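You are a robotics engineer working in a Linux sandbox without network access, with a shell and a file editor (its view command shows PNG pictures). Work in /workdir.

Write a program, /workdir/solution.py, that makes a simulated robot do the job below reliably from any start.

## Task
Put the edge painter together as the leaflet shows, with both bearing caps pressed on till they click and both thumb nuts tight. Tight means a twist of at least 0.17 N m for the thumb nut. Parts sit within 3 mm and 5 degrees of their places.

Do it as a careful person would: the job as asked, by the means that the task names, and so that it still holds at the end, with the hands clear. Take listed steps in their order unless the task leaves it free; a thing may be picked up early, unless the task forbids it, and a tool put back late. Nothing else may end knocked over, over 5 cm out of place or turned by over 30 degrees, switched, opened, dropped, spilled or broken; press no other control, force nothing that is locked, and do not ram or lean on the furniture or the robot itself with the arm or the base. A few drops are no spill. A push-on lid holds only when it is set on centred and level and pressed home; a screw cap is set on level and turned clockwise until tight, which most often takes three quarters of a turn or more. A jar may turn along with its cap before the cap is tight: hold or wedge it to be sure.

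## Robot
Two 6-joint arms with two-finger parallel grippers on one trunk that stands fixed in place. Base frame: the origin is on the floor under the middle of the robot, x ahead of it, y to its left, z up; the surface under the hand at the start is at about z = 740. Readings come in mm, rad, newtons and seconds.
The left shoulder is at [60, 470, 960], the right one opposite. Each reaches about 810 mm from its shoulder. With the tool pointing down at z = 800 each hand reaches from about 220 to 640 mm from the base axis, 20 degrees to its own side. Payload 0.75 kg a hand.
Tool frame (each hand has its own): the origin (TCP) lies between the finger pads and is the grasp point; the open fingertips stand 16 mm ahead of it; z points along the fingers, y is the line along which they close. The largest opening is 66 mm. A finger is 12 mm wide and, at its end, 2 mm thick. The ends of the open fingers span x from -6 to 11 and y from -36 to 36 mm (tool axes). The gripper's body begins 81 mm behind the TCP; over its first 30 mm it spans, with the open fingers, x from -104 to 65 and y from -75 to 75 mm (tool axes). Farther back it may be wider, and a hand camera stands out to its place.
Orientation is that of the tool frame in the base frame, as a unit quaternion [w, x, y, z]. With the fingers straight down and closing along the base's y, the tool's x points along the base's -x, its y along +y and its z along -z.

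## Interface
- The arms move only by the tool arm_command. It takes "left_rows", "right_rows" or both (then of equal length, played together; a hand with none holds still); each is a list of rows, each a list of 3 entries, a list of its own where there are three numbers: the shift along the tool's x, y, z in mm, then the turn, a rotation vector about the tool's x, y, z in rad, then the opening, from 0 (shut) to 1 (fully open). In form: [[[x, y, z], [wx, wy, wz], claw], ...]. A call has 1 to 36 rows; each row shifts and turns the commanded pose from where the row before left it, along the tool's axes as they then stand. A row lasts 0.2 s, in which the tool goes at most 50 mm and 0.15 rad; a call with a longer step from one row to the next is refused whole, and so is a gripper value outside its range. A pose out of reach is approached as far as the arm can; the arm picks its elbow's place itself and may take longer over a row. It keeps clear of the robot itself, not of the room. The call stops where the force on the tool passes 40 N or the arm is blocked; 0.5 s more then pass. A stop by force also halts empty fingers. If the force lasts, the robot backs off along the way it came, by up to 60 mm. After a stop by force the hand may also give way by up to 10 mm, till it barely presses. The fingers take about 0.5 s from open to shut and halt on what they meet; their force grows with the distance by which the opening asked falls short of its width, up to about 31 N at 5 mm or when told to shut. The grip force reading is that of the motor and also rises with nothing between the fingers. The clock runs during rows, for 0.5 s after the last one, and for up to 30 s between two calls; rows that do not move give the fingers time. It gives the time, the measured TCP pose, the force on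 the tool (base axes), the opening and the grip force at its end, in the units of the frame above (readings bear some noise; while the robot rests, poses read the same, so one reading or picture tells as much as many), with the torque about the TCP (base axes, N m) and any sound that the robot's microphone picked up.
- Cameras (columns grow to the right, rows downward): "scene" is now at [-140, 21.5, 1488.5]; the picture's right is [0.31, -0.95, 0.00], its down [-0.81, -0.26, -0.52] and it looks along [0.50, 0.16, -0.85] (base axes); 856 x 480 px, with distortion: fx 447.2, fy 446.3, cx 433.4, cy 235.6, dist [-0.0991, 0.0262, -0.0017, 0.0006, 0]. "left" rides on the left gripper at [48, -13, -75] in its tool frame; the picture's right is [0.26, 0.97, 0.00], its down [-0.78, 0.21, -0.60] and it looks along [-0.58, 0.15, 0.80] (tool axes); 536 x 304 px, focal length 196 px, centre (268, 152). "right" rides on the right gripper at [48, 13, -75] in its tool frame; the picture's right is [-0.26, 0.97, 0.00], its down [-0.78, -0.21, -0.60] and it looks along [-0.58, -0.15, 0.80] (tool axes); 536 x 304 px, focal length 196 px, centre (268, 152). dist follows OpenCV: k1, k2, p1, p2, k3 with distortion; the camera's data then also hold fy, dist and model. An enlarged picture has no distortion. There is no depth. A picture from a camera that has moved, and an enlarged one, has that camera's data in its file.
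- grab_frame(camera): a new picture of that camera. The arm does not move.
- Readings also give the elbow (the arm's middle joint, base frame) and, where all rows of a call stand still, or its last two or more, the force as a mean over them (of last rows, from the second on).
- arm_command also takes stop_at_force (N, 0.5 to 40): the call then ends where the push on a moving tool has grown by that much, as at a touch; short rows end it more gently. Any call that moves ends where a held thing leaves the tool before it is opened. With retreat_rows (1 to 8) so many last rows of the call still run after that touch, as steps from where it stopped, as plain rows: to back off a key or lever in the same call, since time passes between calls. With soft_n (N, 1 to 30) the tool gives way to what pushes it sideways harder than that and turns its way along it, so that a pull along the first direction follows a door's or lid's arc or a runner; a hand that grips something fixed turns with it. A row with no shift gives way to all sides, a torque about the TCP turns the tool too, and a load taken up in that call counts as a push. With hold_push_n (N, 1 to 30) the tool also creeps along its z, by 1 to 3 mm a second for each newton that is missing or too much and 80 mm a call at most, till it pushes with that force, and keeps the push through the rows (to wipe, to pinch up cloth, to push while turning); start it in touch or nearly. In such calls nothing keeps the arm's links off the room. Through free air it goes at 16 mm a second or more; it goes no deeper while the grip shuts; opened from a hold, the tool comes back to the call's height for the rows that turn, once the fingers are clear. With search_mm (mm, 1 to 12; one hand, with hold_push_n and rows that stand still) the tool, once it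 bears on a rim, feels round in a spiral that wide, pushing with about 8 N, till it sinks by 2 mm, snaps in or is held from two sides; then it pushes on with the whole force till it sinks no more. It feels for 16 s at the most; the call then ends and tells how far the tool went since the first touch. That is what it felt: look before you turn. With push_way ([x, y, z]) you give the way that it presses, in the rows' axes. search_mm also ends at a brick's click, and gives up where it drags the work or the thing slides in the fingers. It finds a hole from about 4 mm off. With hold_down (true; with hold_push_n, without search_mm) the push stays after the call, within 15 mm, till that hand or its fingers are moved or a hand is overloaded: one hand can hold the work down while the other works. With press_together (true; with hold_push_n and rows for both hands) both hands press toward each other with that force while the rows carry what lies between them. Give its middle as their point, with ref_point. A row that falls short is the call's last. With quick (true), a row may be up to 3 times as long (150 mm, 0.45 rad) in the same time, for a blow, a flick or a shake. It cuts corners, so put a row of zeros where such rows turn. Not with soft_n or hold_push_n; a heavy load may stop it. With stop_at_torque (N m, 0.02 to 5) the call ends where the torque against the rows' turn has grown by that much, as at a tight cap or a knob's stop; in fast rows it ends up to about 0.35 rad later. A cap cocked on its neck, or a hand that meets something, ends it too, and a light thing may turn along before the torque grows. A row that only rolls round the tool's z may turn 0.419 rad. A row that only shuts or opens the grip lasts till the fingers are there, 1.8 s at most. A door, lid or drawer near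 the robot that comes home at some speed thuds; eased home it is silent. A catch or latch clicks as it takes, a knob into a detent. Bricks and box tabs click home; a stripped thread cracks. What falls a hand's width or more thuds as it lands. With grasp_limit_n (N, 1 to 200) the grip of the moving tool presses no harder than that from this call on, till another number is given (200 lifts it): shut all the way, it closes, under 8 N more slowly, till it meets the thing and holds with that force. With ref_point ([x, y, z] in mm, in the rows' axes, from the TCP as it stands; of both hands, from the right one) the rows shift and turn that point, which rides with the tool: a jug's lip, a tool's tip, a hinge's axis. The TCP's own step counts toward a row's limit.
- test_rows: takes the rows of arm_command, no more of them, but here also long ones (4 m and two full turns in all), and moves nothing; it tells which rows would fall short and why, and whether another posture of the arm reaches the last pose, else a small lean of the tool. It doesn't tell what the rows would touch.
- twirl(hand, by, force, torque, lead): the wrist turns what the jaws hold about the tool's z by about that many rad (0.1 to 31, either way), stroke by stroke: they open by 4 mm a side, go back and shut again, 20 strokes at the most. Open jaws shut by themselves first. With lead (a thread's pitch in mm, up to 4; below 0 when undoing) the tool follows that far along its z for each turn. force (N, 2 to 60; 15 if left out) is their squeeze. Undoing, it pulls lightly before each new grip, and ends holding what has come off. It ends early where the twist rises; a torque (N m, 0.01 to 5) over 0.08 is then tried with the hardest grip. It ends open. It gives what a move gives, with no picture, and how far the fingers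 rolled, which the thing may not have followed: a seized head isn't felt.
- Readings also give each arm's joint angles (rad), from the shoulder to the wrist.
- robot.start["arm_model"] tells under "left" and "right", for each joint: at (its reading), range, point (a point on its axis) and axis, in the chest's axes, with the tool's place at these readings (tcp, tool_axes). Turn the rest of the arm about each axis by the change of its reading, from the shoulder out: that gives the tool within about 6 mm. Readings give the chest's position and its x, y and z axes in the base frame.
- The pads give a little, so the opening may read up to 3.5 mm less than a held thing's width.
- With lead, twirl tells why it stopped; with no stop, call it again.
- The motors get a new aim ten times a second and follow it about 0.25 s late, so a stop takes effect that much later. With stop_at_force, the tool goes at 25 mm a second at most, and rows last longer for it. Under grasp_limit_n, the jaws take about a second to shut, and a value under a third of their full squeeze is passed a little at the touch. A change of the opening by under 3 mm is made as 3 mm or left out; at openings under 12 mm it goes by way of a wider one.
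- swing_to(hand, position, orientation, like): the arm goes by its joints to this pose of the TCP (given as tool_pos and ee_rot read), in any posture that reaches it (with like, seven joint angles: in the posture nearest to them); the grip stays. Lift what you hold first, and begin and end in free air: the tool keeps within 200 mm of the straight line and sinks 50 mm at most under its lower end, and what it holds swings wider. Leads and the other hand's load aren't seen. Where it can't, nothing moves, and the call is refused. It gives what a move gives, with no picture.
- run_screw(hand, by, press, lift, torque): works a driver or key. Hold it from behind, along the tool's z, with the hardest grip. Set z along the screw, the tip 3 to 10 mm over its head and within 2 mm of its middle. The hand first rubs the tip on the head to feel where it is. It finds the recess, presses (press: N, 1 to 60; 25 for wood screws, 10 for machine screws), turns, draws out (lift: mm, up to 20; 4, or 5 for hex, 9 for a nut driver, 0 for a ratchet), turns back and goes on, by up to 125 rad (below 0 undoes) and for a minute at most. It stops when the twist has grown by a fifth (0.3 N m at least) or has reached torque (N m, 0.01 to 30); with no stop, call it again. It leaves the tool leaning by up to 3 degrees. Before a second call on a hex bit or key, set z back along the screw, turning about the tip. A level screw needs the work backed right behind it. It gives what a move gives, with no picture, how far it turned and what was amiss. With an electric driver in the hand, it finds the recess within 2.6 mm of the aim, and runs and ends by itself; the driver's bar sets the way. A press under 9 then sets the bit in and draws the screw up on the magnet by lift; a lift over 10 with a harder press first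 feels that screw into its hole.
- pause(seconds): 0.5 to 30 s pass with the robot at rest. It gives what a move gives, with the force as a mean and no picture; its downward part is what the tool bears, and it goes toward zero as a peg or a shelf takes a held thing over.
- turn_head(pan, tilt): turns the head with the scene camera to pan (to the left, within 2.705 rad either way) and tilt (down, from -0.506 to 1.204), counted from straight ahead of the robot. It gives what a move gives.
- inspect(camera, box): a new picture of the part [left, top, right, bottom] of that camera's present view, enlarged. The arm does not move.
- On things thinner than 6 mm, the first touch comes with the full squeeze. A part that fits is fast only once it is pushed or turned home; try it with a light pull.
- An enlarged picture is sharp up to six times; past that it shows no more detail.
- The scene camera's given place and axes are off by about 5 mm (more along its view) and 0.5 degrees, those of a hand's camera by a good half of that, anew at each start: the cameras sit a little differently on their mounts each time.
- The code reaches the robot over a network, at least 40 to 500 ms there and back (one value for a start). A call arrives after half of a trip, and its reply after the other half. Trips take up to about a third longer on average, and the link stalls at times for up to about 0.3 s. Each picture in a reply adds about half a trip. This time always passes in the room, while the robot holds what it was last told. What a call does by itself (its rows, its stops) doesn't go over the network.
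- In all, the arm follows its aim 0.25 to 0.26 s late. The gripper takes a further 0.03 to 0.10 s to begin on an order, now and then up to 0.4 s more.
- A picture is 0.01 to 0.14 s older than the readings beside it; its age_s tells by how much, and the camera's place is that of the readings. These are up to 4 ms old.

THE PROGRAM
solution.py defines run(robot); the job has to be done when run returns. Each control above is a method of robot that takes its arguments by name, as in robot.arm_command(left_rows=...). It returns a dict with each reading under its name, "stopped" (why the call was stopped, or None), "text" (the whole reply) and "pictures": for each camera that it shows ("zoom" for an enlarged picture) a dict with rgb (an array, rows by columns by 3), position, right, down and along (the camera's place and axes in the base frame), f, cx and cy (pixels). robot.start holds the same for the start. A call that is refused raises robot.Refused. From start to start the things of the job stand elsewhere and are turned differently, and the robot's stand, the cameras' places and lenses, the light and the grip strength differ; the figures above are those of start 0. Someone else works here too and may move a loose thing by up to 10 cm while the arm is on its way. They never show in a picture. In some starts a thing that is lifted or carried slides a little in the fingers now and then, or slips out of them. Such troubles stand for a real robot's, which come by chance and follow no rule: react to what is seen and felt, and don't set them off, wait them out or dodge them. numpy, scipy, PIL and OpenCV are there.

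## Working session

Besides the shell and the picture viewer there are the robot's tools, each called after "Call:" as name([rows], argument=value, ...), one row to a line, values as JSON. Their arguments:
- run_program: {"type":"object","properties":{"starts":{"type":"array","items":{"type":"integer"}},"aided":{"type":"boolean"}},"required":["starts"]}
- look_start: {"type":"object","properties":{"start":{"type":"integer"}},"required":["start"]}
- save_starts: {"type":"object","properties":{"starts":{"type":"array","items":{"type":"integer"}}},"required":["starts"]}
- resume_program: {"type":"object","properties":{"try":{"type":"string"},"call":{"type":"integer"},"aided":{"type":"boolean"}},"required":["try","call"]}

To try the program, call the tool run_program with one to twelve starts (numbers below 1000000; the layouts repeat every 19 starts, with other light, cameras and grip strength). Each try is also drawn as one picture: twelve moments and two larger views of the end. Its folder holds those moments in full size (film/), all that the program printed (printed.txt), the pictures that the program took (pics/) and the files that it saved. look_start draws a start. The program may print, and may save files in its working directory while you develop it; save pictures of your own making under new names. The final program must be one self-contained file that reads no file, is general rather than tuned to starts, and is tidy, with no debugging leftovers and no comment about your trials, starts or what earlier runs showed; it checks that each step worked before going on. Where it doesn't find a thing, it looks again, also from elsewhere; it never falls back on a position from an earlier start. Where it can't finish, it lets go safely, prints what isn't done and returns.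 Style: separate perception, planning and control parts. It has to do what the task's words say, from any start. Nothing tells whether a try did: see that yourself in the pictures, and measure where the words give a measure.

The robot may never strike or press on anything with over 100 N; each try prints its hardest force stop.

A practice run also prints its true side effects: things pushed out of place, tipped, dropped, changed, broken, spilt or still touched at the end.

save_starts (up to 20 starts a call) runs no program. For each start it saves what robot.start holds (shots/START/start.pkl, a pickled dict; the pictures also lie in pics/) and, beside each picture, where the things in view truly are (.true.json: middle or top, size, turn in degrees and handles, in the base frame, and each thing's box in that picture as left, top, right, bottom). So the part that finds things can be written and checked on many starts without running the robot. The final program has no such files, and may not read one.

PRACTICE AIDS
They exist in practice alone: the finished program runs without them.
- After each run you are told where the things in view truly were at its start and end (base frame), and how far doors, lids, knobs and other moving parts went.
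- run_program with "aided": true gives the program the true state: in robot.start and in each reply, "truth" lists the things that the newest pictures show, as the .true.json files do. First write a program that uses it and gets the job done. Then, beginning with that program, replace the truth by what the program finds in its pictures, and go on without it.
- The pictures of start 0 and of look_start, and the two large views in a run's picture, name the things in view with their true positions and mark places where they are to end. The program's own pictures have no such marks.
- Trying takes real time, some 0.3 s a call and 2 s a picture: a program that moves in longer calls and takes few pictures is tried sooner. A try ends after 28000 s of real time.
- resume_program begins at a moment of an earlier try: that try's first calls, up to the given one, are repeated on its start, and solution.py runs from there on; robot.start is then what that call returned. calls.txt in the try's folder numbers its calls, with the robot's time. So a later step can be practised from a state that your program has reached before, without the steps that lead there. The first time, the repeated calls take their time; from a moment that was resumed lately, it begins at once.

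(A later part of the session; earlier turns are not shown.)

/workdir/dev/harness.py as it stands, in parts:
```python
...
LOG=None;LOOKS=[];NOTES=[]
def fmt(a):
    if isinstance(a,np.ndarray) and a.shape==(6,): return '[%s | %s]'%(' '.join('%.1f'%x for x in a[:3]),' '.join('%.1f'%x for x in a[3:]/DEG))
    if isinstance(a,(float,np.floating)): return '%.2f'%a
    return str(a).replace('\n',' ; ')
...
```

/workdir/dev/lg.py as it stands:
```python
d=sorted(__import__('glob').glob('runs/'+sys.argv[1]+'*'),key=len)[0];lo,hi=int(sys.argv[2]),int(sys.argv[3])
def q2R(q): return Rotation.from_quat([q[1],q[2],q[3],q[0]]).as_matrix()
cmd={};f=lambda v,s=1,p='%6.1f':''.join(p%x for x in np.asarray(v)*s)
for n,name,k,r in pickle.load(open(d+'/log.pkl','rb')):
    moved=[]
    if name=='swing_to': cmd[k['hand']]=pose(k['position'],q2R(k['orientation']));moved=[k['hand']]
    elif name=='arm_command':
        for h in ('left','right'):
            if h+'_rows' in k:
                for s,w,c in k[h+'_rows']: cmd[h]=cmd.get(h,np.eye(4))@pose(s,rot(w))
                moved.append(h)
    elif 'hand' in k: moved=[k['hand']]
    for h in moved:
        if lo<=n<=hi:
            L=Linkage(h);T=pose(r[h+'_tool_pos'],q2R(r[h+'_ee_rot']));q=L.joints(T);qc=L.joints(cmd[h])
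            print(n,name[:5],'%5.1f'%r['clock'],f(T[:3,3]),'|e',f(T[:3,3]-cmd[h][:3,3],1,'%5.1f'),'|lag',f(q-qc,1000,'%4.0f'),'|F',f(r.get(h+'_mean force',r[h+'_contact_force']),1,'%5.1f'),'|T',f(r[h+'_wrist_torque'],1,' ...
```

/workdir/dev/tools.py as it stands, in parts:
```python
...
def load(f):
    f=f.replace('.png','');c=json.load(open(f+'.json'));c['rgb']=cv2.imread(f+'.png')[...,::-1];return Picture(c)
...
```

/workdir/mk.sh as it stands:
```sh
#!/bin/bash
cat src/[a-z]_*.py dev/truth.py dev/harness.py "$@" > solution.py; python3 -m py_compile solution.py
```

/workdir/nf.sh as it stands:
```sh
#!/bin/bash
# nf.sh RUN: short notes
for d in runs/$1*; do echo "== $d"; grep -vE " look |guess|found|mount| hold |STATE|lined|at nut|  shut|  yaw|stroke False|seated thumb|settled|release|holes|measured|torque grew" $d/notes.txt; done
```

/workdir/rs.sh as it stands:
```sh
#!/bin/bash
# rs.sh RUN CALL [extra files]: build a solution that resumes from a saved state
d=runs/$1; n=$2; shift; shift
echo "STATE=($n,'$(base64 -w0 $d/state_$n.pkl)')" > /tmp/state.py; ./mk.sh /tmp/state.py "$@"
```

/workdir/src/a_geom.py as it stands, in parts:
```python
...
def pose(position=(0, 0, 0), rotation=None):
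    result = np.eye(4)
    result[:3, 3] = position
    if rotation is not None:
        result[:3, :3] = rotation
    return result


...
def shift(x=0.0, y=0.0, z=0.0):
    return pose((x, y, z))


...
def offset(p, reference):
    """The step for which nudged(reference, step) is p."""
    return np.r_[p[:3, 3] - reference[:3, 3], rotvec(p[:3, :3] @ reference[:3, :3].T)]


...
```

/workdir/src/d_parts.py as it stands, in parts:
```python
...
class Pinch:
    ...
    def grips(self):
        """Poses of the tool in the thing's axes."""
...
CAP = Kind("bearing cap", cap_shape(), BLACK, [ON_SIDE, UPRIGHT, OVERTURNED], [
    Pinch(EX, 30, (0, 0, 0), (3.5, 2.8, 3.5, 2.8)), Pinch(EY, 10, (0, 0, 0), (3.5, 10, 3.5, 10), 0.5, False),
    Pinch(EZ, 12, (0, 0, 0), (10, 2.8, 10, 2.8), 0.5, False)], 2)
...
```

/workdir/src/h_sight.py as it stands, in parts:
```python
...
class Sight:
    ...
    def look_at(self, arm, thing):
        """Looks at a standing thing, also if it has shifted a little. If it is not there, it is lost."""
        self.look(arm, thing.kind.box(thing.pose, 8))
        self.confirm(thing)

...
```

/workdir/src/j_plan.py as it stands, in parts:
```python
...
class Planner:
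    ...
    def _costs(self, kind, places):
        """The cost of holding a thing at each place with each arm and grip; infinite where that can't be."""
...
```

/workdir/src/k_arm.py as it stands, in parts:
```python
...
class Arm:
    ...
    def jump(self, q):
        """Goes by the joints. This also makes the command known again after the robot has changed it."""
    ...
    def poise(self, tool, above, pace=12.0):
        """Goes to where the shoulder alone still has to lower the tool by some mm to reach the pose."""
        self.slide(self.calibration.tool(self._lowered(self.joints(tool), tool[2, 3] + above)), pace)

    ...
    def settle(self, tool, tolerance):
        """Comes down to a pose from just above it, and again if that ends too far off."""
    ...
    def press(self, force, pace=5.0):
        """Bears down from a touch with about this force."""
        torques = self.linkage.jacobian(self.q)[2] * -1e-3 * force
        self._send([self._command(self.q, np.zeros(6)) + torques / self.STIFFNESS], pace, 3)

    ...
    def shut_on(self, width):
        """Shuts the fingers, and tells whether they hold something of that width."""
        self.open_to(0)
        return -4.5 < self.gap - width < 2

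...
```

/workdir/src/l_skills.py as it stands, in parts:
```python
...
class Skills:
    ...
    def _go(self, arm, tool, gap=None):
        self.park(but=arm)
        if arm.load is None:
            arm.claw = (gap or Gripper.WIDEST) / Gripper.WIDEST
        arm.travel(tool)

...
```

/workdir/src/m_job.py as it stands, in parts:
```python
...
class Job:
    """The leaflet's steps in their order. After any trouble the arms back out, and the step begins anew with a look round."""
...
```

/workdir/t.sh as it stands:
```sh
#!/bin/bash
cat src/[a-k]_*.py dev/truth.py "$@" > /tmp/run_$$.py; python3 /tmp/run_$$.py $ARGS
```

```bash
cd /workdir && ./nf.sh 032_start38 | tail -75; grep STATE runs/032_start38/notes.txt; cat runs/033_start38/notes.txt; cat runs/033_start38/printed.txt
```

```text
== runs/032_start38
5 mat [391.01  75.3 ] 0.64
60 MOVE trough left w56 lean 0>0 skew 0 [435. 313.] -> [411.  95.] seat
87 lowered trough [0.2 0.3 1.1 | -0.2 -0.4 -0.2]
88 rubbed [-0.9 -0.4 -6.2 | 0.1 0.0 -0.0]
91 lowered trough [-0.1 -1.1 1.0 | 0.3 0.2 0.0]
96 seated trough [0.2 -0.3 0.2 | -0.2 -0.5 -0.0] 0.77 435
100 MOVE wiper left w17 lean 0>0 skew 0 [283. 121.] -> [385.  91.] seat
122 lowered wiper [-1.2 0.6 -5.7 | 0.6 0.3 -0.1]
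124 lowered wiper [-1.2 0.3 0.7 | 0.6 0.4 -0.2]
129 seated wiper [-0.1 1.0 0.6 | -0.2 -1.2 0.2] 0.85 210
133 MOVE roller left w24 lean 0>0 skew 0 [349. 278.] -> [411.  95.] seat
156 lowered roller [0.0 0.7 -4.3 | 0.2 0.2 0.2]
159 lowered roller [0.5 0.4 1.9 | 0.2 0.2 -0.0]
164 seated roller [-0.1 -0.0 1.7 | 0.0 -0.5 0.3] 0.76 264
171 rest bearing cap 0.83 [ 0.  1. -0.]
171 MOVE bearing cap right w30 lean 0>0 skew 0 [ 441. -228.] -> [ 277. -135.] 
177 TROUBLE the bearing cap is not where it was
187 rest bearing cap 0.83 [ 0.  1. -0.]
187 MOVE bearing cap right w30 lean 0>0 skew 0 [ 436. -129.] -> [ 297. -135.] 
212 put down [0.1 1.8 -0.1 | 0.1 0.0 -0.1]
212 MOVE bearing cap left w30 lean 37>52 skew 0 [ 297. -133.] -> [395. 205.] 
239 put down [0.9 1.4 -0.1 | 0.0 -0.0 0.0]
239 MOVE bearing cap left w30 lean 7>7 skew 0 [396. 207.] -> [407. 118.] seat
260 lowered bearing cap [-0.7 -0.5 -3.4 | 0.3 0.1 0.0]
262 lowered bearing cap [-0.6 -1.0 0.1 | 0.3 0.2 0.0]
264 EXTRA arm_command None {'heard': 'snap'}
267 seated bearing cap [0.2 -0.4 0.1 | 0.7 -0.2 0.2] 0.80 250
275 pressing 14 [0.2 -0.6 2.8 | -0.2 0.1 -0.1]
276 pressing 22 [0.3 -0.4 2.8 | -0.4 0.2 -0.1]
277 pressing 30 [0.5 -0.5 2.7 | -0.4 0.2 -0.1]
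278 pressed False [0.6 -0.3 2.6 | -0.6 0.4 0.0]
281 TROUBLE the bearing cap does not click
292 seated bearing cap [-0.1 0.1 0.7 | 1.9 0.7 0.4] 0.80 318
304 pressing 14 [-0.2 -0.5 2.5 | -0.2 0.5 0.0]
305 pressing 22 [-0.2 -0.4 2.6 | -0.2 0.5 0.0]
306 pressing 30 [-0.1 -0.4 2.5 | -0.2 0.5 0.0]
307 pressed False [0.1 -0.3 2.5 | -0.4 0.7 0.1]
309 TROUBLE the bearing cap does not click
320 seated bearing cap [-0.2 -0.1 0.3 | 1.4 0.3 0.6] 0.81 318
329 pressing 14 [-0.3 -0.5 2.9 | -0.1 0.2 -0.2]
330 pressing 22 [-0.4 -0.3 2.9 | -0.1 0.3 -0.1]
331 pressing 30 [-0.2 -0.3 2.9 | -0.1 0.3 -0.1]
332 pressed False [-0.2 -0.2 2.9 | -0.1 0.3 -0.1]
334 TROUBLE the bearing cap does not click
344 seated bearing cap [-0.1 0.2 -0.0 | 0.7 0.4 0.1] 0.85 276
353 pressing 14 [-0.7 -1.1 2.7 | -0.2 0.1 0.2]
354 pressing 22 [-0.6 -1.0 2.7 | -0.2 0.1 0.2]
355 pressing 30 [-0.4 -1.2 2.6 | -0.2 0.1 0.2]
356 pressed False [-0.3 -1.0 2.6 | -0.4 0.1 0.2]
358 TROUBLE the bearing cap does not click
368 seated bearing cap [-0.0 -0.1 0.6 | 1.7 0.4 0.6] 0.80 318
377 pressing 14 [-0.3 -0.6 2.6 | -0.3 -0.0 -0.1]
378 pressing 22 [-0.1 -0.6 2.4 | -0.4 0.0 0.0]
379 pressing 30 [-0.1 -0.6 2.4 | -0.5 0.1 0.0]
380 pressed False [0.2 -0.4 2.4 | -0.6 0.2 0.0]
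382 TROUBLE the bearing cap does not click
392 seated bearing cap [-0.1 -0.4 0.1 | 1.0 0.3 0.3] 0.83 276
400 pressing 14 [-0.2 -0.3 2.6 | -0.6 -0.1 -0.2]
401 pressing 22 [-0.1 -0.2 2.6 | -0.7 0.0 -0.2]
402 pressing 30 [-0.0 0.0 2.6 | -0.8 0.0 -0.2]
415 seated bearing cap [0.1 -0.4 0.9 | 1.4 0.5 -0.1] 0.81 228
424 pressing 14 [1.2 -0.7 2.5 | -0.2 -0.1 -0.2]
425 pressing 22 [1.2 -0.7 2.5 | -0.2 -0.1 -0.2]
426 pressing 30 [1.4 -0.6 2.4 | -0.2 -0.1 -0.2]
427 pressed False [1.6 -0.6 2.4 | -0.2 -0.2 -0.2]
429 TROUBLE the bearing cap does not click
56 STATE trough
73 STATE insert
96 STATE wiper
114 STATE insert
129 STATE roller
145 STATE insert
164 STATE bearing cap
180 STATE bearing cap
252 STATE insert
285 STATE bearing cap
312 STATE bearing cap
337 STATE bearing cap
361 STATE bearing cap
385 STATE bearing cap
407 STATE bearing cap
288 look left [-0.2 0.1 0.2 | -0.0 -0.1 -0.0] sup 0.78 n 3332 fr77 cr77 ca83 0.9s
292 look left [0.0 0.3 -0.0 | -0.0 -0.0 -0.0] sup 0.78 n 3180 fr76 cr77 ca84 0.9s
304 lined up 11 2.40 35.31
press [8.6 -10.7 39.2 | -4.2 -1.4 0.2] [2.77, -3.03, -0.78] 
rad 2.0 [10.3 -11.1 39.1 | -4.5 -1.9 0.1] [3.55, -3.41, -0.41] 
rad 2.0 [9.7 -9.1 39.4 | -3.9 -1.7 0.0] [1.76, -1.13, -1.34] 
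rad 2.0 [7.7 -9.4 39.3 | -4.1 -1.2 0.3] [1.78, -1.71, -1.3] 
rad 2.0 [7.9 -11.5 39.6 | -4.7 -1.2 0.3] [2.7, -3.02, -0.52] 
rad 3.5 [10.1 -9.7 39.9 | -4.3 -1.8 -0.1] [0.81, -0.75, -0.87] 
rad 3.5 [9.7 -6.8 39.9 | -3.4 -1.7 0.3] [1.41, -1.52, -1.17] 
rad 3.5 [5.7 -8.7 40.5 | -3.9 -0.5 0.6] [-0.63, 0.23, -1.52] 
rad 3.5 [8.5 -13.1 41.5 | -5.2 -1.3 0.3] [0.91, -0.94, -0.95] 
rad 5.0 [12.1 -10.1 41.7 | -4.3 -2.4 0.1] [0.81, -0.56, -0.7] 
rad 5.0 [10.6 -6.8 41.7 | -3.4 -2.0 -0.1] [1.62, -1.75, -0.56] 
rad 5.0 [4.6 -8.9 42.0 | -4.0 -0.3 0.5] [1.44, -1.25, -0.79] 
rad 5.0 [7.4 -13.5 42.6 | -5.3 -1.1 0.6] [0.13, -0.29, -0.85] 
rad 7.0 [14.6 -11.8 43.2 | -4.9 -3.2 -0.1] [0.89, -1.0, -0.66] 
rad 7.0 [10.6 -4.9 42.6 | -2.9 -2.1 0.4] [1.2, -0.93, -0.84] 
rad 7.0 [3.0 -9.9 42.9 | -4.3 0.1 0.5] [1.13, -0.99, -0.5] 
rad 7.0 [8.2 -17.6 43.9 | -6.5 -1.5 0.6] [2.42, -1.81, -0.2] 
calls 330 clock 449 real 17
```

```bash
cd /workdir && grep -hE "press|snap" runs/032*/notes.txt | cut -c1-140
```

```text
264 EXTRA arm_command None {'heard': 'snap'}
275 pressing 14 [0.2 -0.6 2.8 | -0.2 0.1 -0.1]
276 pressing 22 [0.3 -0.4 2.8 | -0.4 0.2 -0.1]
277 pressing 30 [0.5 -0.5 2.7 | -0.4 0.2 -0.1]
278 pressed False [0.6 -0.3 2.6 | -0.6 0.4 0.0]
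304 pressing 14 [-0.2 -0.5 2.5 | -0.2 0.5 0.0]
305 pressing 22 [-0.2 -0.4 2.6 | -0.2 0.5 0.0]
306 pressing 30 [-0.1 -0.4 2.5 | -0.2 0.5 0.0]
307 pressed False [0.1 -0.3 2.5 | -0.4 0.7 0.1]
329 pressing 14 [-0.3 -0.5 2.9 | -0.1 0.2 -0.2]
330 pressing 22 [-0.4 -0.3 2.9 | -0.1 0.3 -0.1]
331 pressing 30 [-0.2 -0.3 2.9 | -0.1 0.3 -0.1]
332 pressed False [-0.2 -0.2 2.9 | -0.1 0.3 -0.1]
353 pressing 14 [-0.7 -1.1 2.7 | -0.2 0.1 0.2]
354 pressing 22 [-0.6 -1.0 2.7 | -0.2 0.1 0.2]
355 pressing 30 [-0.4 -1.2 2.6 | -0.2 0.1 0.2]
356 pressed False [-0.3 -1.0 2.6 | -0.4 0.1 0.2]
377 pressing 14 [-0.3 -0.6 2.6 | -0.3 -0.0 -0.1]
378 pressing 22 [-0.1 -0.6 2.4 | -0.4 0.0 0.0]
379 pressing 30 [-0.1 -0.6 2.4 | -0.5 0.1 0.0]
380 pressed False [0.2 -0.4 2.4 | -0.6 0.2 0.0]
400 pressing 14 [-0.2 -0.3 2.6 | -0.6 -0.1 -0.2]
401 pressing 22 [-0.1 -0.2 2.6 | -0.7 0.0 -0.2]
402 pressing 30 [-0.0 0.0 2.6 | -0.8 0.0 -0.2]
424 pressing 14 [1.2 -0.7 2.5 | -0.2 -0.1 -0.2]
425 pressing 22 [1.2 -0.7 2.5 | -0.2 -0.1 -0.2]
426 pressing 30 [1.4 -0.6 2.4 | -0.2 -0.1 -0.2]
427 pressed False [1.6 -0.6 2.4 | -0.2 -0.2 -0.2]
293 pressing 14 [1.0 0.2 2.4 | -0.0 -0.2 -0.1]
294 EXTRA arm_command None {'heard': 'snap'}
294 pressed True [0.9 0.4 1.3 | -0.1 -0.2 -0.2]
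397 pressing 14 [0.1 -0.2 1.8 | -0.1 -0.2 -0.1]
398 EXTRA arm_command None {'heard': 'snap'}
398 pressed True [0.1 -0.5 1.0 | -0.1 -0.2 -0.1]
351 EXTRA arm_command None {'heard': 'snap'}
365 pressing 14 [-0.3 -2.6 2.4 | -0.6 -0.1 0.1]
366 pressing 22 [-0.3 -2.5 2.3 | -0.6 -0.1 0.1]
367 pressing 30 [-0.2 -2.5 2.2 | -0.7 -0.2 0.1]
368 pressed False [-0.0 -2.4 2.0 | -0.7 -0.2 0.1]
391 pressing 14 [0.7 -0.6 2.4 | -0.1 -0.2 -0.0]
392 pressing 22 [0.9 -0.6 2.3 | 0.0 -0.3 -0.1]
393 pressing 30 [1.1 -0.5 2.1 | -0.0 -0.3 -0.0]
394 pressed False [1.2 -0.5 1.9 | -0.1 -0.4 -0.0]
505 pressing 14 [0.7 -0.2 2.3 | 0.0 0.1 -0.0]
506 EXTRA arm_command None {'heard': 'snap'}
506 pressed True [0.7 0.1 1.3 | 0.3 0.3 0.0]
266 pressing 14 [0.7 -1.9 1.8 | -0.0 0.2 0.1]
267 EXTRA arm_command None {'heard': 'snap'}
267 pressed True [0.6 -1.8 0.9 | 0.1 0.2 0.1]
374 pressing 14 [0.0 -0.5 2.5 | -0.1 -0.2 0.2]
375 EXTRA arm_command None {'heard': 'snap'}
375 pressed True [-0.1 -0.4 1.2 | 0.0 -0.2 0.2]
226 pressing 14 [-0.1 0.9 2.1 | 0.2 -0.1 0.1]
227 EXTRA arm_command None {'heard': 'snap'}
227 pressed True [0.1 0.8 1.1 | 0.4 0.1 0.1]
328 pressing 14 [0.2 0.7 2.2 | 0.1 -0.4 0.2]
329 EXTRA arm_command None {'heard': 'snap'}
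329 pressed True [0.1 0.9 1.1 | 0.0 -0.4 0.3]
295 pressing 14 [0.1 0.5 2.5 | 0.0 0.1 -0.0]
296 EXTRA arm_command None {'heard': 'snap'}
296 pressed True [0.3 0.7 1.3 | 0.2 0.2 0.0]
420 pressing 14 [-0.5 -0.3 2.3 | -0.3 -0.1 -0.1]
421 EXTRA arm_command None {'heard': 'snap'}
421 pressed True [-0.2 -0.6 1.4 | -0.3 -0.1 0.1]
287 pressing 14 [1.1 -1.5 2.4 | -0.2 -0.3 0.1]
288 EXTRA arm_command None {'heard': 'snap'}
288 pressed True [1.0 -1.6 1.4 | -0.0 -0.2 0.1]
400 pressing 14 [-0.3 -0.5 1.8 | 0.4 -0.2 -0.1]
401 EXTRA arm_command None {'heard': 'snap'}
401 pressed True [-0.2 -0.4 0.8 | 0.3 -0.2 -0.0]
283 pressing 14 [-0.5 -1.4 2.0 | 0.1 0.3 -0.0]
284 EXTRA arm_command None {'heard': 'snap'}
284 pressed True [-0.4 -1.3 0.8 | 0.2 0.4 -0.1]
393 pressing 14 [0.2 -0.3 1.9 | -0.1 -0.1 -0.2]
394 EXTRA arm_command None {'heard': 'snap'}
394 pressed True [0.3 -0.3 0.6 | -0.1 -0.1 -0.2]
```

```bash
cd /workdir && ARGS="032_start38 256 279" ./t.sh dev/lg.py; ARGS="032_start40 343 369" ./t.sh dev/lg.py; sed -n '/^34[0-9] /,/^39[0-9] pressed/p' runs/032_start40/notes.txt | grep -v " look " | cut -c1-150
```

```text
256 arm_c 356.3  414.6 111.2 815.4 |e   0.3  1.8 -3.4 |lag   -2   9  -3  -2   5   0 |F   0.3 -1.1  1.0 |T   0.06  0.06  0.02 |g 29.0 
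259 arm_c 358.1  413.9 111.9 814.9 |e  -2.6  3.2 -7.6 |lag   -0  13   5  -1   4  -0 |F  -3.4  4.0  0.7 |T  -0.05 -0.05 -0.03 |g 29.0 
260 arm_c 359.5  412.9 112.7 805.6 |e  -0.9  1.0 -2.7 |lag    0   4   3  -2  -1   0 |F   1.0 -0.9  2.8 |T   0.00 -0.04  0.01 |g 29.0 
261 arm_c 360.4  413.1 112.5 804.9 |e  -2.0  3.1 -8.0 |lag   -1  15   3  -2   3  -0 |F  -3.5  2.1 -0.3 |T  -0.10 -0.10 -0.03 |g 29.0 
262 arm_c 361.9  412.9 112.2 804.2 |e  -0.2  0.6  0.9 |lag    0  -3   2  -2   1   0 |F  -1.3  2.0  5.9 |T  -0.01 -0.01 -0.02 |g 29.0 
263 arm_c 362.7  412.9 112.2 804.2 |e  -3.8  4.9-15.2 |lag   -0  27   6  -2   1   0 |F  -0.5  1.3  1.2 |T  -0.01 -0.11 -0.02 |g 29.0 
264 arm_c 364.0  413.1 111.9 804.3 |e  -3.6  4.6-15.1 |lag   -1  28   4   0   2   0 |F   0.4 -0.6 -0.2 |T   0.07  0.03  0.01 |g 43.9 
265 arm_c 365.7  414.4 106.3 838.8 |e  -3.4  7.0-28.2 |lag   -4  54   2  -1   5  -2 |F  -0.3  0.6 -1.6 |T  -0.05 -0.06  0.02 |g 43.9 
268 arm_c 373.1  411.4 120.5 835.9 |e  -0.9  0.9 -2.8 |lag    1   3   5  -1  -4  -3 |F   0.9 -1.4  0.6 |T   0.07  0.07 -0.02 |g 14.0 
271 arm_c 375.3  412.3 118.8 818.1 |e  -0.8  1.4 -4.0 |lag   -1   8  -0   2   2  -6 |F   0.3  0.2  0.2 |T   0.09  0.04 -0.01 |g 14.0 
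274 arm_c 376.9  411.8 119.3 817.3 |e  -3.0  3.6 -7.4 |lag    0  11   7  -3   3   1 |F  -3.0  2.1  0.2 |T  -0.05 -0.09  0.00 |g 14.0 
275 arm_c 378.4  411.9 119.3 814.6 |e  -0.4  1.1  2.3 |lag   -1  -7   4  -1   3  -3 |F  -5.1  5.0 10.8 |T  -0.06  0.01  0.00 |g 14.0 
276 arm_c 380.1  412.0 119.5 814.6 |e   3.3 -2.2  8.9 |lag   -2 -15  -5   1   0  -1 |F   0.1  0.6 16.8 |T   0.04  0.04 -0.04 |g 14.0 
277 arm_c 381.9  412.1 119.5 814.6 |e   7.6 -6.8 22.3 |lag    0 -39 -12  -3   1   2 |F   0.1  1.2 24.5 |T  -0.09  0.01  0.00 |g 14.0 
278 arm_c 383.8  412.3 119.7 814.5 |e  12.3-11.1 35.5 |lag   -3 -62 -21   4   5  -4 |F   0.4  0.3 36.5 |T   0.03  0.00 -0.01 |g 14.0 
279 arm_c 385.6  420.8 109.9 850.7 |e   4.8 -5.2 21.1 |lag    0 -37  -8   1   1   0 |F   0.6 -0.1 -0.2 |T   0.04  0.00 -0.03 |g 14.0 
345 arm_c 477.9  417.4 106.4 816.4 |e  -4.7  2.0-12.0 |lag    2  21   5   4   1  -5 |F   0.1  0.6  0.5 |T   0.04 -0.02 -0.02 |g 28.9 
346 arm_c 478.8  417.6 106.3 816.4 |e  -2.6  1.6 -4.9 |lag    0   6   6   4   0   3 |F  -1.6  1.2  1.1 |T  -0.01 -0.01 -0.01 |g 28.9 
347 arm_c 480.5  415.8 107.9 805.5 |e  -1.3  0.2 -0.7 |lag    0  -1   5   4  -3   3 |F   0.5  0.4  1.3 |T   0.02  0.02  0.01 |g 28.9 
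348 arm_c 481.3  415.6 108.1 804.6 |e  -3.0  1.9 -5.7 |lag    1   9   3  -0   5   4 |F  -0.2  2.6  0.9 |T  -0.02 -0.02  0.02 |g 28.9 
349 arm_c 482.6  415.7 108.4 803.0 |e  -0.9  0.3  1.8 |lag    1  -6   5   0   1   3 |F   0.1  1.0  6.2 |T   0.02  0.07 -0.02 |g 28.9 
350 arm_c 483.4  416.0 108.0 803.0 |e  -4.6  3.4-14.2 |lag   -0  26   4   6   2  -1 |F   1.1  0.1  2.4 |T   0.06  0.04 -0.03 |g 28.9 
351 arm_c 484.7  415.7 108.3 803.1 |e  -4.9  3.7-14.1 |lag   -0  25   4   6   4  -1 |F  -0.8  0.7 -0.1 |T  -0.04 -0.05  0.00 |g 44.1 
352 arm_c 486.3  414.1 110.9 841.1 |e  -7.8  2.7-23.5 |lag    4  41   9   7   1  -3 |F   3.2 -3.9 -1.2 |T   0.06  0.07 -0.01 |g 44.1 
355 arm_c 488.8  412.3 108.2 833.3 |e  -5.2  2.9 -4.0 |lag    1  -1  16   7   3   0 |F  -2.5  1.3  1.0 |T   0.07  0.10  0.03 |g 14.1 
358 arm_c 490.8  416.2 104.1 819.2 |e  -5.1  1.5 -3.4 |lag    3  -1  15   6  -1   5 |F  -0.9  1.3  0.3 |T   0.07  0.11  0.00 |g 14.1 
361 arm_c 492.3  416.1 104.0 819.1 |e  -5.9  1.5-11.4 |lag    5  18   7   4   2   8 |F  -0.2  1.1  0.3 |T  -0.02 -0.03 -0.03 |g 14.1 
362 arm_c 493.2  416.1 104.0 819.2 |e  -7.1  2.3-17.1 |lag    6  30   6   4   3   8 |F  -1.2  0.9 -0.4 |T  -0.12 -0.06  0.01 |g 14.1 
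363 arm_c 494.0  416.3 104.0 819.8 |e  -6.1  1.0-10.5 |lag    6  18   5   4   5   9 |F  -2.6  2.6 -0.5 |T  -0.07 -0.04  0.00 |g 14.1 
364 arm_c 494.9  416.1 102.9 819.7 |e  -3.6  0.4 -4.6 |lag    3   8   1   4   6   3 |F  -3.7  3.6  0.3 |T  -0.05 -0.05 -0.02 |g 14.1 
365 arm_c 496.5  415.8 103.2 814.3 |e  -0.9 -2.2  4.9 |lag    1 -10   1  10   1  -2 |F  -3.6  2.9 11.5 |T  -0.03  0.00  0.00 |g 14.1 
366 arm_c 498.2  415.8 103.3 814.2 |e   2.1 -4.0 11.2 |lag    1 -19  -5   4   2   2 |F  -0.8  1.9 15.8 |T   0.00  0.01  0.02 |g 14.1 
367 arm_c 500.2  415.9 103.4 814.1 |e   6.7 -8.6 25.4 |lag    1 -45  -9   4  -2   2 |F  -0.9  0.7 28.5 |T  -0.07 -0.04 -0.02 |g 14.1 
368 arm_c 502.3  416.1 103.4 813.9 |e  11.7-13.6 39.3 |lag    1 -68 -21   4   3   2 |F  -0.7  2.0 37.0 |T   0.01  0.03 -0.03 |g 14.1 
369 arm_c 503.6  415.8 103.1 814.5 |e  -5.4  3.1-13.6 |lag    1  24   5   6   5   1 |F  -1.6  3.3  4.6 |T   0.02 -0.02  0.03 |g 14.1 
341    measured 0.53 0.82 0.00
341 hold bearing cap [0.2 -0.0 2.1 | 0.0 0.3 0.1] 0.82 192
341    measured 0.72 0.72 0.00
344    measured 0.83 0.83 0.00
344 hold bearing cap [-0.0 -0.0 0.0 | -0.0 0.1 0.0] 0.83 192
344    measured 0.74 0.74 0.00
345 lined up 1 0.10 6.58
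347 lowered bearing cap [-0.3 0.3 -4.3 | -0.2 0.2 0.2]
349 lowered bearing cap [-0.3 0.7 -1.9 | -0.1 0.2 0.2]
351 EXTRA arm_command None {'heard': 'snap'}
354    measured 0.75 0.75 0.00
354    measured 0.74 0.78 0.00
354 seated bearing cap [0.3 -0.5 1.1 | -3.0 0.0 -0.0] 0.74 270
363 lined up 3 1.13 6.38
365 pressing 14 [-0.3 -2.6 2.4 | -0.6 -0.1 0.1]
366 pressing 22 [-0.3 -2.5 2.3 | -0.6 -0.1 0.1]
367 pressing 30 [-0.2 -2.5 2.2 | -0.7 -0.2 0.1]
368 pressed False [-0.0 -2.4 2.0 | -0.7 -0.2 0.1]
370 TROUBLE the bearing cap does not click
373 STATE bearing cap
381    measured 0.72 0.72 0.00
381    measured 0.75 0.75 0.00
381 seated bearing cap [0.1 -0.6 -0.1 | 2.5 0.7 -0.3] 0.75 318
389 lined up 1 0.77 5.59
391 pressing 14 [0.7 -0.6 2.4 | -0.1 -0.2 -0.0]
392 pressing 22 [0.9 -0.6 2.3 | 0.0 -0.3 -0.1]
393 pressing 30 [1.1 -0.5 2.1 | -0.0 -0.3 -0.0]
394 pressed False [1.2 -0.5 1.9 | -0.1 -0.4 -0.0]
```

```bash
cd /workdir && cat > dev/cp.py <<'E'
d=sorted(__import__('glob').glob('runs/'+sys.argv[1]+'*'),key=len)[0];lo,hi=int(sys.argv[2]),int(sys.argv[3])
for n,name,k,r in pickle.load(open(d+'/log.pkl','rb')):
    if lo<=n<=hi and r.get('truth'):
        print(n,name,[ {a:b for a,b in t.items() if a not in('box','boxes','size','name')} for t in r['truth'] if 'cap' in t['name'] and t['centre'][2]>770], r.get('heard'))
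E
ARGS="032_start38 250 295" ./t.sh dev/cp.py | cut -c1-260; ARGS="032_start40 340 400" ./t.sh dev/cp.py | cut -c1-260; python3 - <<'E'
import pickle
L=pickle.load(open('/workdir/runs/032_start38/log.pkl','rb'))
for n,name,k,r in L:
    if n==264: print(k); print(r['text'][:1500])
E
```

```text
250 grab_frame [] None
251 inspect [] None
252 arm_command [{'centre': [402.0, 200.0, 782.0], 'yaw': -45.0, 'tilt': 0, 'foot_top_z': [776.0, 788.0]}] None
253 arm_command [{'centre': [412.0, 115.0, 821.0], 'yaw': 8.0, 'tilt': 0, 'foot_top_z': [815.0, 827.0]}] None
254 grab_frame [{'centre': [412.0, 115.0, 821.0], 'yaw': 8.0, 'tilt': 0, 'foot_top_z': [815.0, 827.0]}] None
255 inspect [{'centre': [412.0, 115.0, 821.0], 'yaw': 8.0, 'tilt': 0, 'foot_top_z': [815.0, 827.0]}] None
256 arm_command [{'centre': [412.0, 112.0, 805.0], 'yaw': 9.0, 'tilt': 0, 'foot_top_z': [798.0, 811.0]}] None
257 grab_frame [{'centre': [412.0, 112.0, 804.0], 'yaw': 9.0, 'tilt': 0, 'foot_top_z': [798.0, 811.0]}] None
258 inspect [{'centre': [412.0, 112.0, 804.0], 'yaw': 9.0, 'tilt': 0, 'foot_top_z': [798.0, 810.0]}] None
259 arm_command [{'centre': [412.0, 112.0, 804.0], 'yaw': 9.0, 'tilt': 0, 'foot_top_z': [798.0, 810.0]}] None
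260 arm_command [{'centre': [411.0, 113.0, 795.0], 'yaw': 9.0, 'tilt': 1, 'foot_top_z': [789.0, 801.0]}] None
261 arm_command [{'centre': [411.0, 113.0, 794.0], 'yaw': 9.0, 'tilt': 1, 'foot_top_z': [788.0, 800.0]}] None
262 arm_command [{'centre': [411.0, 113.0, 793.0], 'yaw': 9.0, 'tilt': 1, 'foot_top_z': [787.0, 799.0]}] None
263 arm_command [{'centre': [411.0, 113.0, 793.0], 'yaw': 9.0, 'tilt': 1, 'foot_top_z': [787.0, 799.0]}] None
264 arm_command [{'centre': [411.0, 113.0, 793.0], 'yaw': 9.0, 'tilt': 0, 'foot_top_z': [787.0, 799.0]}] snap
265 arm_command [{'centre': [411.0, 113.0, 793.0], 'yaw': 9.0, 'tilt': 0, 'foot_top_z': [787.0, 799.0]}] None
266 grab_frame [{'centre': [411.0, 113.0, 793.0], 'yaw': 9.0, 'tilt': 0, 'foot_top_z': [787.0, 799.0]}] None
267 inspect [{'centre': [411.0, 113.0, 793.0], 'yaw': 9.0, 'tilt': 0, 'foot_top_z': [787.0, 799.0]}] None
268 arm_command [{'centre': [411.0, 113.0, 793.0], 'yaw': 9.0, 'tilt': 0, 'foot_top_z': [787.0, 799.0]}] None
269 grab_frame [{'centre': [411.0, 113.0, 793.0], 'yaw': 9.0, 'tilt': 0, 'foot_top_z': [787.0, 799.0]}] None
270 inspect [{'centre': [411.0, 113.0, 793.0], 'yaw': 9.0, 'tilt': 0, 'foot_top_z': [787.0, 799.0]}] None
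271 arm_command [{'centre': [411.0, 113.0, 793.0], 'yaw': 9.0, 'tilt': 0, 'foot_top_z': [787.0, 799.0]}] None
272 grab_frame [{'centre': [411.0, 113.0, 793.0], 'yaw': 9.0, 'tilt': 0, 'foot_top_z': [787.0, 799.0]}] None
273 inspect [{'centre': [411.0, 113.0, 793.0], 'yaw': 9.0, 'tilt': 0, 'foot_top_z': [787.0, 799.0]}] None
274 arm_command [{'centre': [411.0, 113.0, 793.0], 'yaw': 9.0, 'tilt': 0, 'foot_top_z': [787.0, 799.0]}] None
275 arm_command [{'centre': [411.0, 113.0, 793.0], 'yaw': 9.0, 'tilt': 0, 'foot_top_z': [787.0, 799.0]}] None
276 arm_command [{'centre': [411.0, 113.0, 793.0], 'yaw': 9.0, 'tilt': 0, 'foot_top_z': [787.0, 799.0]}] None
277 arm_command [{'centre': [411.0, 113.0, 793.0], 'yaw': 9.0, 'tilt': 0, 'foot_top_z': [787.0, 799.0]}] None
278 arm_command [{'centre': [411.0, 113.0, 793.0], 'yaw': 9.0, 'tilt': 0, 'foot_top_z': [787.0, 799.0]}] None
279 arm_command [{'centre': [411.0, 113.0, 793.0], 'yaw': 9.0, 'tilt': 0, 'foot_top_z': [787.0, 799.0]}] None
280 arm_command [{'centre': [411.0, 113.0, 793.0], 'yaw': 9.0, 'tilt': 0, 'foot_top_z': [787.0, 799.0]}] None
281 arm_command [{'centre': [411.0, 113.0, 793.0], 'yaw': 9.0, 'tilt': 0, 'foot_top_z': [787.0, 799.0]}] None
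282 arm_command [{'centre': [411.0, 113.0, 793.0], 'yaw': 9.0, 'tilt': 0, 'foot_top_z': [787.0, 799.0]}] None
283 arm_command [{'centre': [411.0, 113.0, 793.0], 'yaw': 9.0, 'tilt': 0, 'foot_top_z': [787.0, 799.0]}] None
284 arm_command [{'centre': [411.0, 113.0, 793.0], 'yaw': 9.0, 'tilt': 0, 'foot_top_z': [787.0, 799.0]}] None
285 arm_command [{'centre': [411.0, 113.0, 793.0], 'yaw': 9.0, 'tilt': 0, 'foot_top_z': [787.0, 799.0]}] None
286 arm_command [{'centre': [411.0, 113.0, 793.0], 'yaw': 9.0, 'tilt': 0, 'foot_top_z': [787.0, 799.0]}] None
287 swing_to [{'centre': [411.0, 113.0, 793.0], 'yaw': 9.0, 'tilt': 0, 'foot_top_z': [787.0, 799.0]}] None
288 grab_frame [{'centre': [411.0, 113.0, 793.0], 'yaw': 9.0, 'tilt': 0, 'foot_top_z': [787.0, 799.0]}] None
289 inspect [{'centre': [411.0, 113.0, 793.0], 'yaw': 9.0, 'tilt': 0, 'foot_top_z': [787.0, 799.0]}] None
290 arm_command [{'centre': [411.0, 113.0, 793.0], 'yaw': 9.0, 'tilt': 0, 'foot_top_z': [787.0, 799.0]}] None
291 grab_frame [{'centre': [411.0, 113.0, 793.0], 'yaw': 9.0, 'tilt': 0, 'foot_top_z': [787.0, 799.0]}] None
292 inspect [{'centre': [411.0, 113.0, 793.0], 'yaw': 9.0, 'tilt': 0, 'foot_top_z': [787.0, 799.0]}] None
293 arm_command [{'centre': [411.0, 113.0, 793.0], 'yaw': 9.0, 'tilt': 0, 'foot_top_z': [787.0, 799.0]}] None
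294 arm_command [{'centre': [411.0, 113.0, 793.0], 'yaw': 9.0, 'tilt': 0, 'foot_top_z': [787.0, 799.0]}] None
295 grab_frame [{'centre': [411.0, 113.0, 793.0], 'yaw': 9.0, 'tilt': 0, 'foot_top_z': [787.0, 799.0]}] None
340 grab_frame [{'centre': [418.0, 100.0, 822.0], 'yaw': 15.0, 'tilt': 1, 'foot_top_z': [816.0, 828.0]}] None
341 inspect [{'centre': [418.0, 100.0, 822.0], 'yaw': 15.0, 'tilt': 1, 'foot_top_z': [816.0, 828.0]}] None
342 arm_command [{'centre': [418.0, 99.0, 807.0], 'yaw': 15.0, 'tilt': 2, 'foot_top_z': [801.0, 813.0]}] None
343 grab_frame [{'centre': [418.0, 99.0, 807.0], 'yaw': 15.0, 'tilt': 2, 'foot_top_z': [801.0, 813.0]}] None
344 inspect [{'centre': [418.0, 99.0, 807.0], 'yaw': 15.0, 'tilt': 2, 'foot_top_z': [801.0, 813.0]}] None
345 arm_command [{'centre': [419.0, 99.0, 807.0], 'yaw': 16.0, 'tilt': 2, 'foot_top_z': [801.0, 813.0]}] None
346 arm_command [{'centre': [419.0, 99.0, 807.0], 'yaw': 16.0, 'tilt': 2, 'foot_top_z': [800.0, 813.0]}] None
347 arm_command [{'centre': [417.0, 101.0, 796.0], 'yaw': 16.0, 'tilt': 1, 'foot_top_z': [789.0, 802.0]}] None
348 arm_command [{'centre': [417.0, 102.0, 795.0], 'yaw': 16.0, 'tilt': 1, 'foot_top_z': [789.0, 801.0]}] None
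349 arm_command [{'centre': [417.0, 102.0, 793.0], 'yaw': 16.0, 'tilt': 1, 'foot_top_z': [787.0, 799.0]}] None
350 arm_command [{'centre': [418.0, 101.0, 793.0], 'yaw': 16.0, 'tilt': 1, 'foot_top_z': [787.0, 799.0]}] None
351 arm_command [{'centre': [418.0, 101.0, 793.0], 'yaw': 16.0, 'tilt': 0, 'foot_top_z': [787.0, 799.0]}] snap
352 arm_command [{'centre': [418.0, 101.0, 793.0], 'yaw': 16.0, 'tilt': 0, 'foot_top_z': [787.0, 799.0]}] None
353 grab_frame [{'centre': [418.0, 101.0, 793.0], 'yaw': 16.0, 'tilt': 0, 'foot_top_z': [787.0, 799.0]}] None
354 inspect [{'centre': [418.0, 101.0, 793.0], 'yaw': 16.0, 'tilt': 0, 'foot_top_z': [787.0, 799.0]}] None
355 arm_command [{'centre': [418.0, 101.0, 793.0], 'yaw': 16.0, 'tilt': 0, 'foot_top_z': [787.0, 799.0]}] None
356 grab_frame [{'centre': [418.0, 101.0, 793.0], 'yaw': 16.0, 'tilt': 0, 'foot_top_z': [787.0, 799.0]}] None
357 inspect [{'centre': [418.0, 101.0, 793.0], 'yaw': 16.0, 'tilt': 0, 'foot_top_z': [787.0, 799.0]}] None
358 arm_command [{'centre': [418.0, 101.0, 793.0], 'yaw': 16.0, 'tilt': 0, 'foot_top_z': [787.0, 799.0]}] None
359 grab_frame [{'centre': [418.0, 101.0, 793.0], 'yaw': 16.0, 'tilt': 0, 'foot_top_z': [787.0, 799.0]}] None
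360 inspect [{'centre': [418.0, 101.0, 793.0], 'yaw': 16.0, 'tilt': 0, 'foot_top_z': [787.0, 799.0]}] None
361 arm_command [{'centre': [418.0, 101.0, 793.0], 'yaw': 16.0, 'tilt': 0, 'foot_top_z': [787.0, 799.0]}] None
362 arm_command [{'centre': [418.0, 101.0, 793.0], 'yaw': 16.0, 'tilt': 0, 'foot_top_z': [787.0, 799.0]}] None
363 arm_command [{'centre': [418.0, 101.0, 793.0], 'yaw': 16.0, 'tilt': 0, 'foot_top_z': [787.0, 799.0]}] None
364 arm_command [{'centre': [418.0, 101.0, 793.0], 'yaw': 16.0, 'tilt': 0, 'foot_top_z': [787.0, 799.0]}] None
365 arm_command [{'centre': [418.0, 101.0, 793.0], 'yaw': 16.0, 'tilt': 0, 'foot_top_z': [787.0, 799.0]}] None
366 arm_command [{'centre': [418.0, 101.0, 793.0], 'yaw': 16.0, 'tilt': 0, 'foot_top_z': [787.0, 799.0]}] None
367 arm_command [{'centre': [418.0, 101.0, 793.0], 'yaw': 16.0, 'tilt': 0, 'foot_top_z': [787.0, 799.0]}] None
368 arm_command [{'centre': [418.0, 101.0, 793.0], 'yaw': 16.0, 'tilt': 0, 'foot_top_z': [787.0, 799.0]}] None
369 arm_command [{'centre': [418.0, 101.0, 793.0], 'yaw': 16.0, 'tilt': 0, 'foot_top_z': [787.0, 799.0]}] None
370 arm_command [{'centre': [418.0, 101.0, 793.0], 'yaw': 16.0, 'tilt': 0, 'foot_top_z': [787.0, 799.0]}] None
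371 arm_command [{'centre': [418.0, 101.0, 793.0], 'yaw': 16.0, 'tilt': 0, 'foot_top_z': [787.0, 799.0]}] None
372 arm_command [{'centre': [418.0, 101.0, 793.0], 'yaw': 16.0, 'tilt': 0, 'foot_top_z': [787.0, 799.0]}] None
373 arm_command [{'centre': [418.0, 101.0, 793.0], 'yaw': 16.0, 'tilt': 0, 'foot_top_z': [787.0, 799.0]}] None
374 arm_command [{'centre': [418.0, 101.0, 793.0], 'yaw': 16.0, 'tilt': 0, 'foot_top_z': [787.0, 799.0]}] None
375 swing_to [{'centre': [418.0, 101.0, 793.0], 'yaw': 16.0, 'tilt': 0, 'foot_top_z': [787.0, 799.0]}] None
376 grab_frame [{'centre': [418.0, 101.0, 793.0], 'yaw': 16.0, 'tilt': 0, 'foot_top_z': [787.0, 799.0]}] None
377 inspect [{'centre': [418.0, 101.0, 793.0], 'yaw': 16.0, 'tilt': 0, 'foot_top_z': [787.0, 799.0]}] None
378 arm_command [{'centre': [418.0, 101.0, 793.0], 'yaw': 16.0, 'tilt': 0, 'foot_top_z': [787.0, 799.0]}] None
379 arm_command [{'centre': [418.0, 101.0, 793.0], 'yaw': 16.0, 'tilt': 0, 'foot_top_z': [787.0, 799.0]}] None
380 grab_frame [{'centre': [418.0, 101.0, 793.0], 'yaw': 16.0, 'tilt': 0, 'foot_top_z': [787.0, 799.0]}] None
381 inspect [{'centre': [418.0, 101.0, 793.0], 'yaw': 16.0, 'tilt': 0, 'foot_top_z': [787.0, 799.0]}] None
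382 arm_command [{'centre': [418.0, 101.0, 793.0], 'yaw': 16.0, 'tilt': 0, 'foot_top_z': [787.0, 799.0]}] None
383 arm_command [{'centre': [418.0, 101.0, 793.0], 'yaw': 16.0, 'tilt': 0, 'foot_top_z': [787.0, 799.0]}] None
384 grab_frame [{'centre': [418.0, 101.0, 793.0], 'yaw': 16.0, 'tilt': 0, 'foot_top_z': [787.0, 799.0]}] None
385 inspect [{'centre': [418.0, 101.0, 793.0], 'yaw': 16.0, 'tilt': 0, 'foot_top_z': [787.0, 799.0]}] None
386 arm_command [{'centre': [418.0, 101.0, 793.0], 'yaw': 16.0, 'tilt': 0, 'foot_top_z': [787.0, 799.0]}] None
387 grab_frame [{'centre': [418.0, 101.0, 793.0], 'yaw': 16.0, 'tilt': 0, 'foot_top_z': [787.0, 799.0]}] None
388 inspect [{'centre': [418.0, 101.0, 793.0], 'yaw': 16.0, 'tilt': 0, 'foot_top_z': [787.0, 799.0]}] None
389 arm_command [{'centre': [418.0, 101.0, 793.0], 'yaw': 16.0, 'tilt': 0, 'foot_top_z': [787.0, 799.0]}] None
390 arm_command [{'centre': [418.0, 101.0, 793.0], 'yaw': 16.0, 'tilt': 0, 'foot_top_z': [787.0, 799.0]}] None
391 arm_command [{'centre': [418.0, 101.0, 793.0], 'yaw': 16.0, 'tilt': 0, 'foot_top_z': [787.0, 799.0]}] None
392 arm_command [{'centre': [418.0, 101.0, 793.0], 'yaw': 16.0, 'tilt': 0, 'foot_top_z': [787.0, 799.0]}] None
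393 arm_command [{'centre': [418.0, 101.0, 793.0], 'yaw': 16.0, 'tilt': 0, 'foot_top_z': [787.0, 799.0]}] None
394 arm_command [{'centre': [418.0, 101.0, 793.0], 'yaw': 16.0, 'tilt': 0, 'foot_top_z': [787.0, 799.0]}] None
395 arm_command [{'centre': [418.0, 101.0, 793.0], 'yaw': 16.0, 'tilt': 0, 'foot_top_z': [787.0, 799.0]}] None
396 arm_command [{'centre': [418.0, 101.0, 793.0], 'yaw': 16.0, 'tilt': 0, 'foot_top_z': [787.0, 799.0]}] None
397 grab_frame [{'centre': [418.0, 101.0, 793.0], 'yaw': 16.0, 'tilt': 0, 'foot_top_z': [787.0, 799.0]}] None
398 inspect [{'centre': [418.0, 101.0, 793.0], 'yaw': 16.0, 'tilt': 0, 'foot_top_z': [787.0, 799.0]}] None
399 arm_command [{'centre': [418.0, 101.0, 793.0], 'yaw': 16.0, 'tilt': 0, 'foot_top_z': [787.0, 799.0]}] None
400 swing_to [{'centre': [418.0, 101.0, 793.0], 'yaw': 16.0, 'tilt': 0, 'foot_top_z': [787.0, 799.0]}] None
{'left_rows': [[[0.0, 0.0, 0.0], [0.0, 0.0, 0.0], 0.6666666666666666], [[0.0, 0.0, 0.0], [0.0, 0.0, 0.0], 0.6666666666666666]]}
clock: 364.0
left_tool_pos: [413.1, 111.9, 804.3]
left_ee_rot: [-0.07, 0.656, 0.751, 0.045]
left_contact_force: [-0.2, -0.8, -0.1]
left_mean force: [0.38, -0.58, -0.19]
left_wrist_torque: [0.07, 0.03, 0.01]
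left_finger_gap: 43.9
left_finger_force: 0.1
left_joint angles: [0.822, 0.81, 0.0, 1.182, -0.079, 1.299, -0.59]
left_elbow: [236.0, 281.0, 1123.8]
right_tool_pos: [330.7, -478.8, 1052.2]
right_ee_rot: [-0.001, -0.031, 0.999, -0.025]
right_contact_force: [-0.1, -1.1, -0.4]
right_mean force: [0.07, 0.05, 0.05]
right_wrist_torque: [-0.02, 0.01, 0.01]
right_finger_gap: 43.9
right_finger_force: 0.1
right_joint angles: [0.003, -0.29, 0.0, 1.904, -0.049, 1.531, -0.058]
right_elbow: [31.2, -470.1, 1263.9]
left joints allow a turn about the tool's z of: [2.443, -3.665]
chest position: [-0.0, -0.2, 960.2]
chest axes: [[1.0, 0.0, 0.0], [0.0, 1.0, 0.0], [0.0, 0.0, 1.0]]
head pan, tilt: [0.0, 0.852]
heard: snap
```

```bash
cd /workdir && cat > dev/x33.py <<'E'
def main(robot):
    job=Job(robot);sk=job.skills;w=job.world;cap=[c for c in w.caps if c.seat is not None][0]
    frame=w.frame;arm=sk.arms[0];arm.jump(arm.q)
    place=frame.pose@cap.seat
    costs=sk.planner._costs(CAP,[place])[0,0]+CAP.misfits
    g=CAP.grips[costs.argmin()]
    tool=lambda h: shift(z=h)@frame.pose@cap.seat@g
    sk._go(arm,tool(24),42);sk.sight.look_at(arm,frame);arm.poise(tool(0),6.0);sk.sight.look_at(arm,frame);arm.settle(tool(0),1.0)
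    def show(t):
        r=LOG.log[-1][3];print(t,fmt(offset(arm.tool(),tool(0))),r.get(arm.hand+'_mean force'),w.sounds,[(x['name'][-5:],x['centre'][2],x['tilt']) for x in r['truth'] if ('cap' in x['name'] or 'frame' in x['name']) and x['centre'][2]>760])
    print(arm.shut_on(30));show('shut')
    for f in (3,6,9,12,16,20):
        arm.press(-f);show('pull %d'%f)
        if arm.tool()[2,3]-tool(0)[2,3]>6: break
E
./rs.sh 032_start38 285 dev/x33.py
```

```text
(no output)
```

Call:
resume_program(try="032_start38", call=285, aided=true)

```text
start 38: the program ran to its end; ended at 414 s after 14 calls; force stops 0; side effects: edge cap0 is still touched; picture: runs/034_start38/film.png
truly, at the start (base frame, mm): edge painter frame middle [414.0, 89.0, 772.0], turned -171.0 degrees; paint trough middle [440.0, 307.0, 751.0], turned 124.0 degrees; paint roller middle [354.0, 273.0, 764.0], turned -74.0 degrees; paint wiper middle [287.0, 116.0, 751.0], turned 105.0 degrees; guide deck middle [456.0, -90.0, 748.0], turned -3.0 degrees; bearing cap middle [444.0, -234.0, 745.0], turned 29.0 degrees; bearing cap middle [236.0, 118.0, 745.0], turned -75.0 degrees; thumb nut middle [507.0, -7.0, 747.0], turned -14.0 degrees; thumb nut middle [347.0, -186.0, 747.0], turned -154.0 degrees; roller cradle middle [354.0, 272.0, 754.0], turned -74.0 degrees; oval turn lock middle [395.0, 395.0, 749.0], turned -90.0 degrees; knurled handle nut middle [320.0, 410.0, 748.0], turned -90.0 degrees; knurled handle nut middle [265.0, 410.0, 748.0], turned -90.0 degrees; name card frame middle [480.0, 400.0, 744.0], turned -90.0 degrees; rivet cap middle [320.0, 471.0, 745.0], turned -90.0 degrees; strap keeper middle [385.0, 475.0, 744.0], turned -90.0 degrees
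truly, at the end (base frame, mm): edge painter frame middle [414.0, 90.0, 772.0], turned -171.0 degrees; paint trough middle [414.0, 90.0, 763.0], turned -172.0 degrees; paint roller middle [414.0, 90.0, 779.0], turned -171.0 degrees; paint wiper middle [387.0, 87.0, 775.0], turned 10.0 degrees; guide deck middle [456.0, -90.0, 748.0], turned -3.0 degrees; bearing cap middle [413.0, 110.0, 804.0], turned 9.0 degrees; bearing cap middle [236.0, 118.0, 745.0], turned -75.0 degrees; thumb nut middle [507.0, -7.0, 747.0], turned -14.0 degrees; thumb nut middle [347.0, -186.0, 747.0], turned -154.0 degrees; roller cradle middle [353.0, 274.0, 754.0], turned -74.0 degrees; edge painter leaflet middle [702.0, 30.0, 873.0], turned -95.0 degrees; oval turn lock middle [395.0, 395.0, 749.0], turned -90.0 degrees; name card frame middle [480.0, 400.0, 744.0], turned -90.0 degrees; long divider middle [336.0, -590.0, 762.0], turned -90.0 degrees; short divider middle [304.0, -590.0, 762.0], turned -90.0 degrees; short divider middle [272.0, -590.0, 762.0], turned -90.0 degrees
True
shut [-0.3 0.6 -0.0 | 0.2 0.4 0.1] [-1.21, 1.29, 3.07]  [('frame', 772.0, 0), ('g cap', 793.0, 0)]
pull 3 [-0.9 1.1 -0.0 | 0.3 0.6 0.2] [0.06, -0.07, -8.44]  [('frame', 773.0, 0), ('g cap', 793.0, 0)]
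pull 6 [-1.1 1.1 0.1 | 0.4 0.6 0.2] [-0.48, -0.07, -10.69]  [('frame', 773.0, 0), ('g cap', 794.0, 0)]
pull 9 [-1.3 1.0 0.5 | 0.4 0.7 0.5] [0.0, 0.12, -12.04]  [('frame', 773.0, 1), ('g cap', 794.0, 0)]
pull 12 [1.6 -1.5 11.0 | -0.3 -0.1 0.5] [0.59, -0.39, -1.69] pop [('frame', 772.0, 0), ('g cap', 804.0, 1)]
calls 299 clock 414 real 10
```

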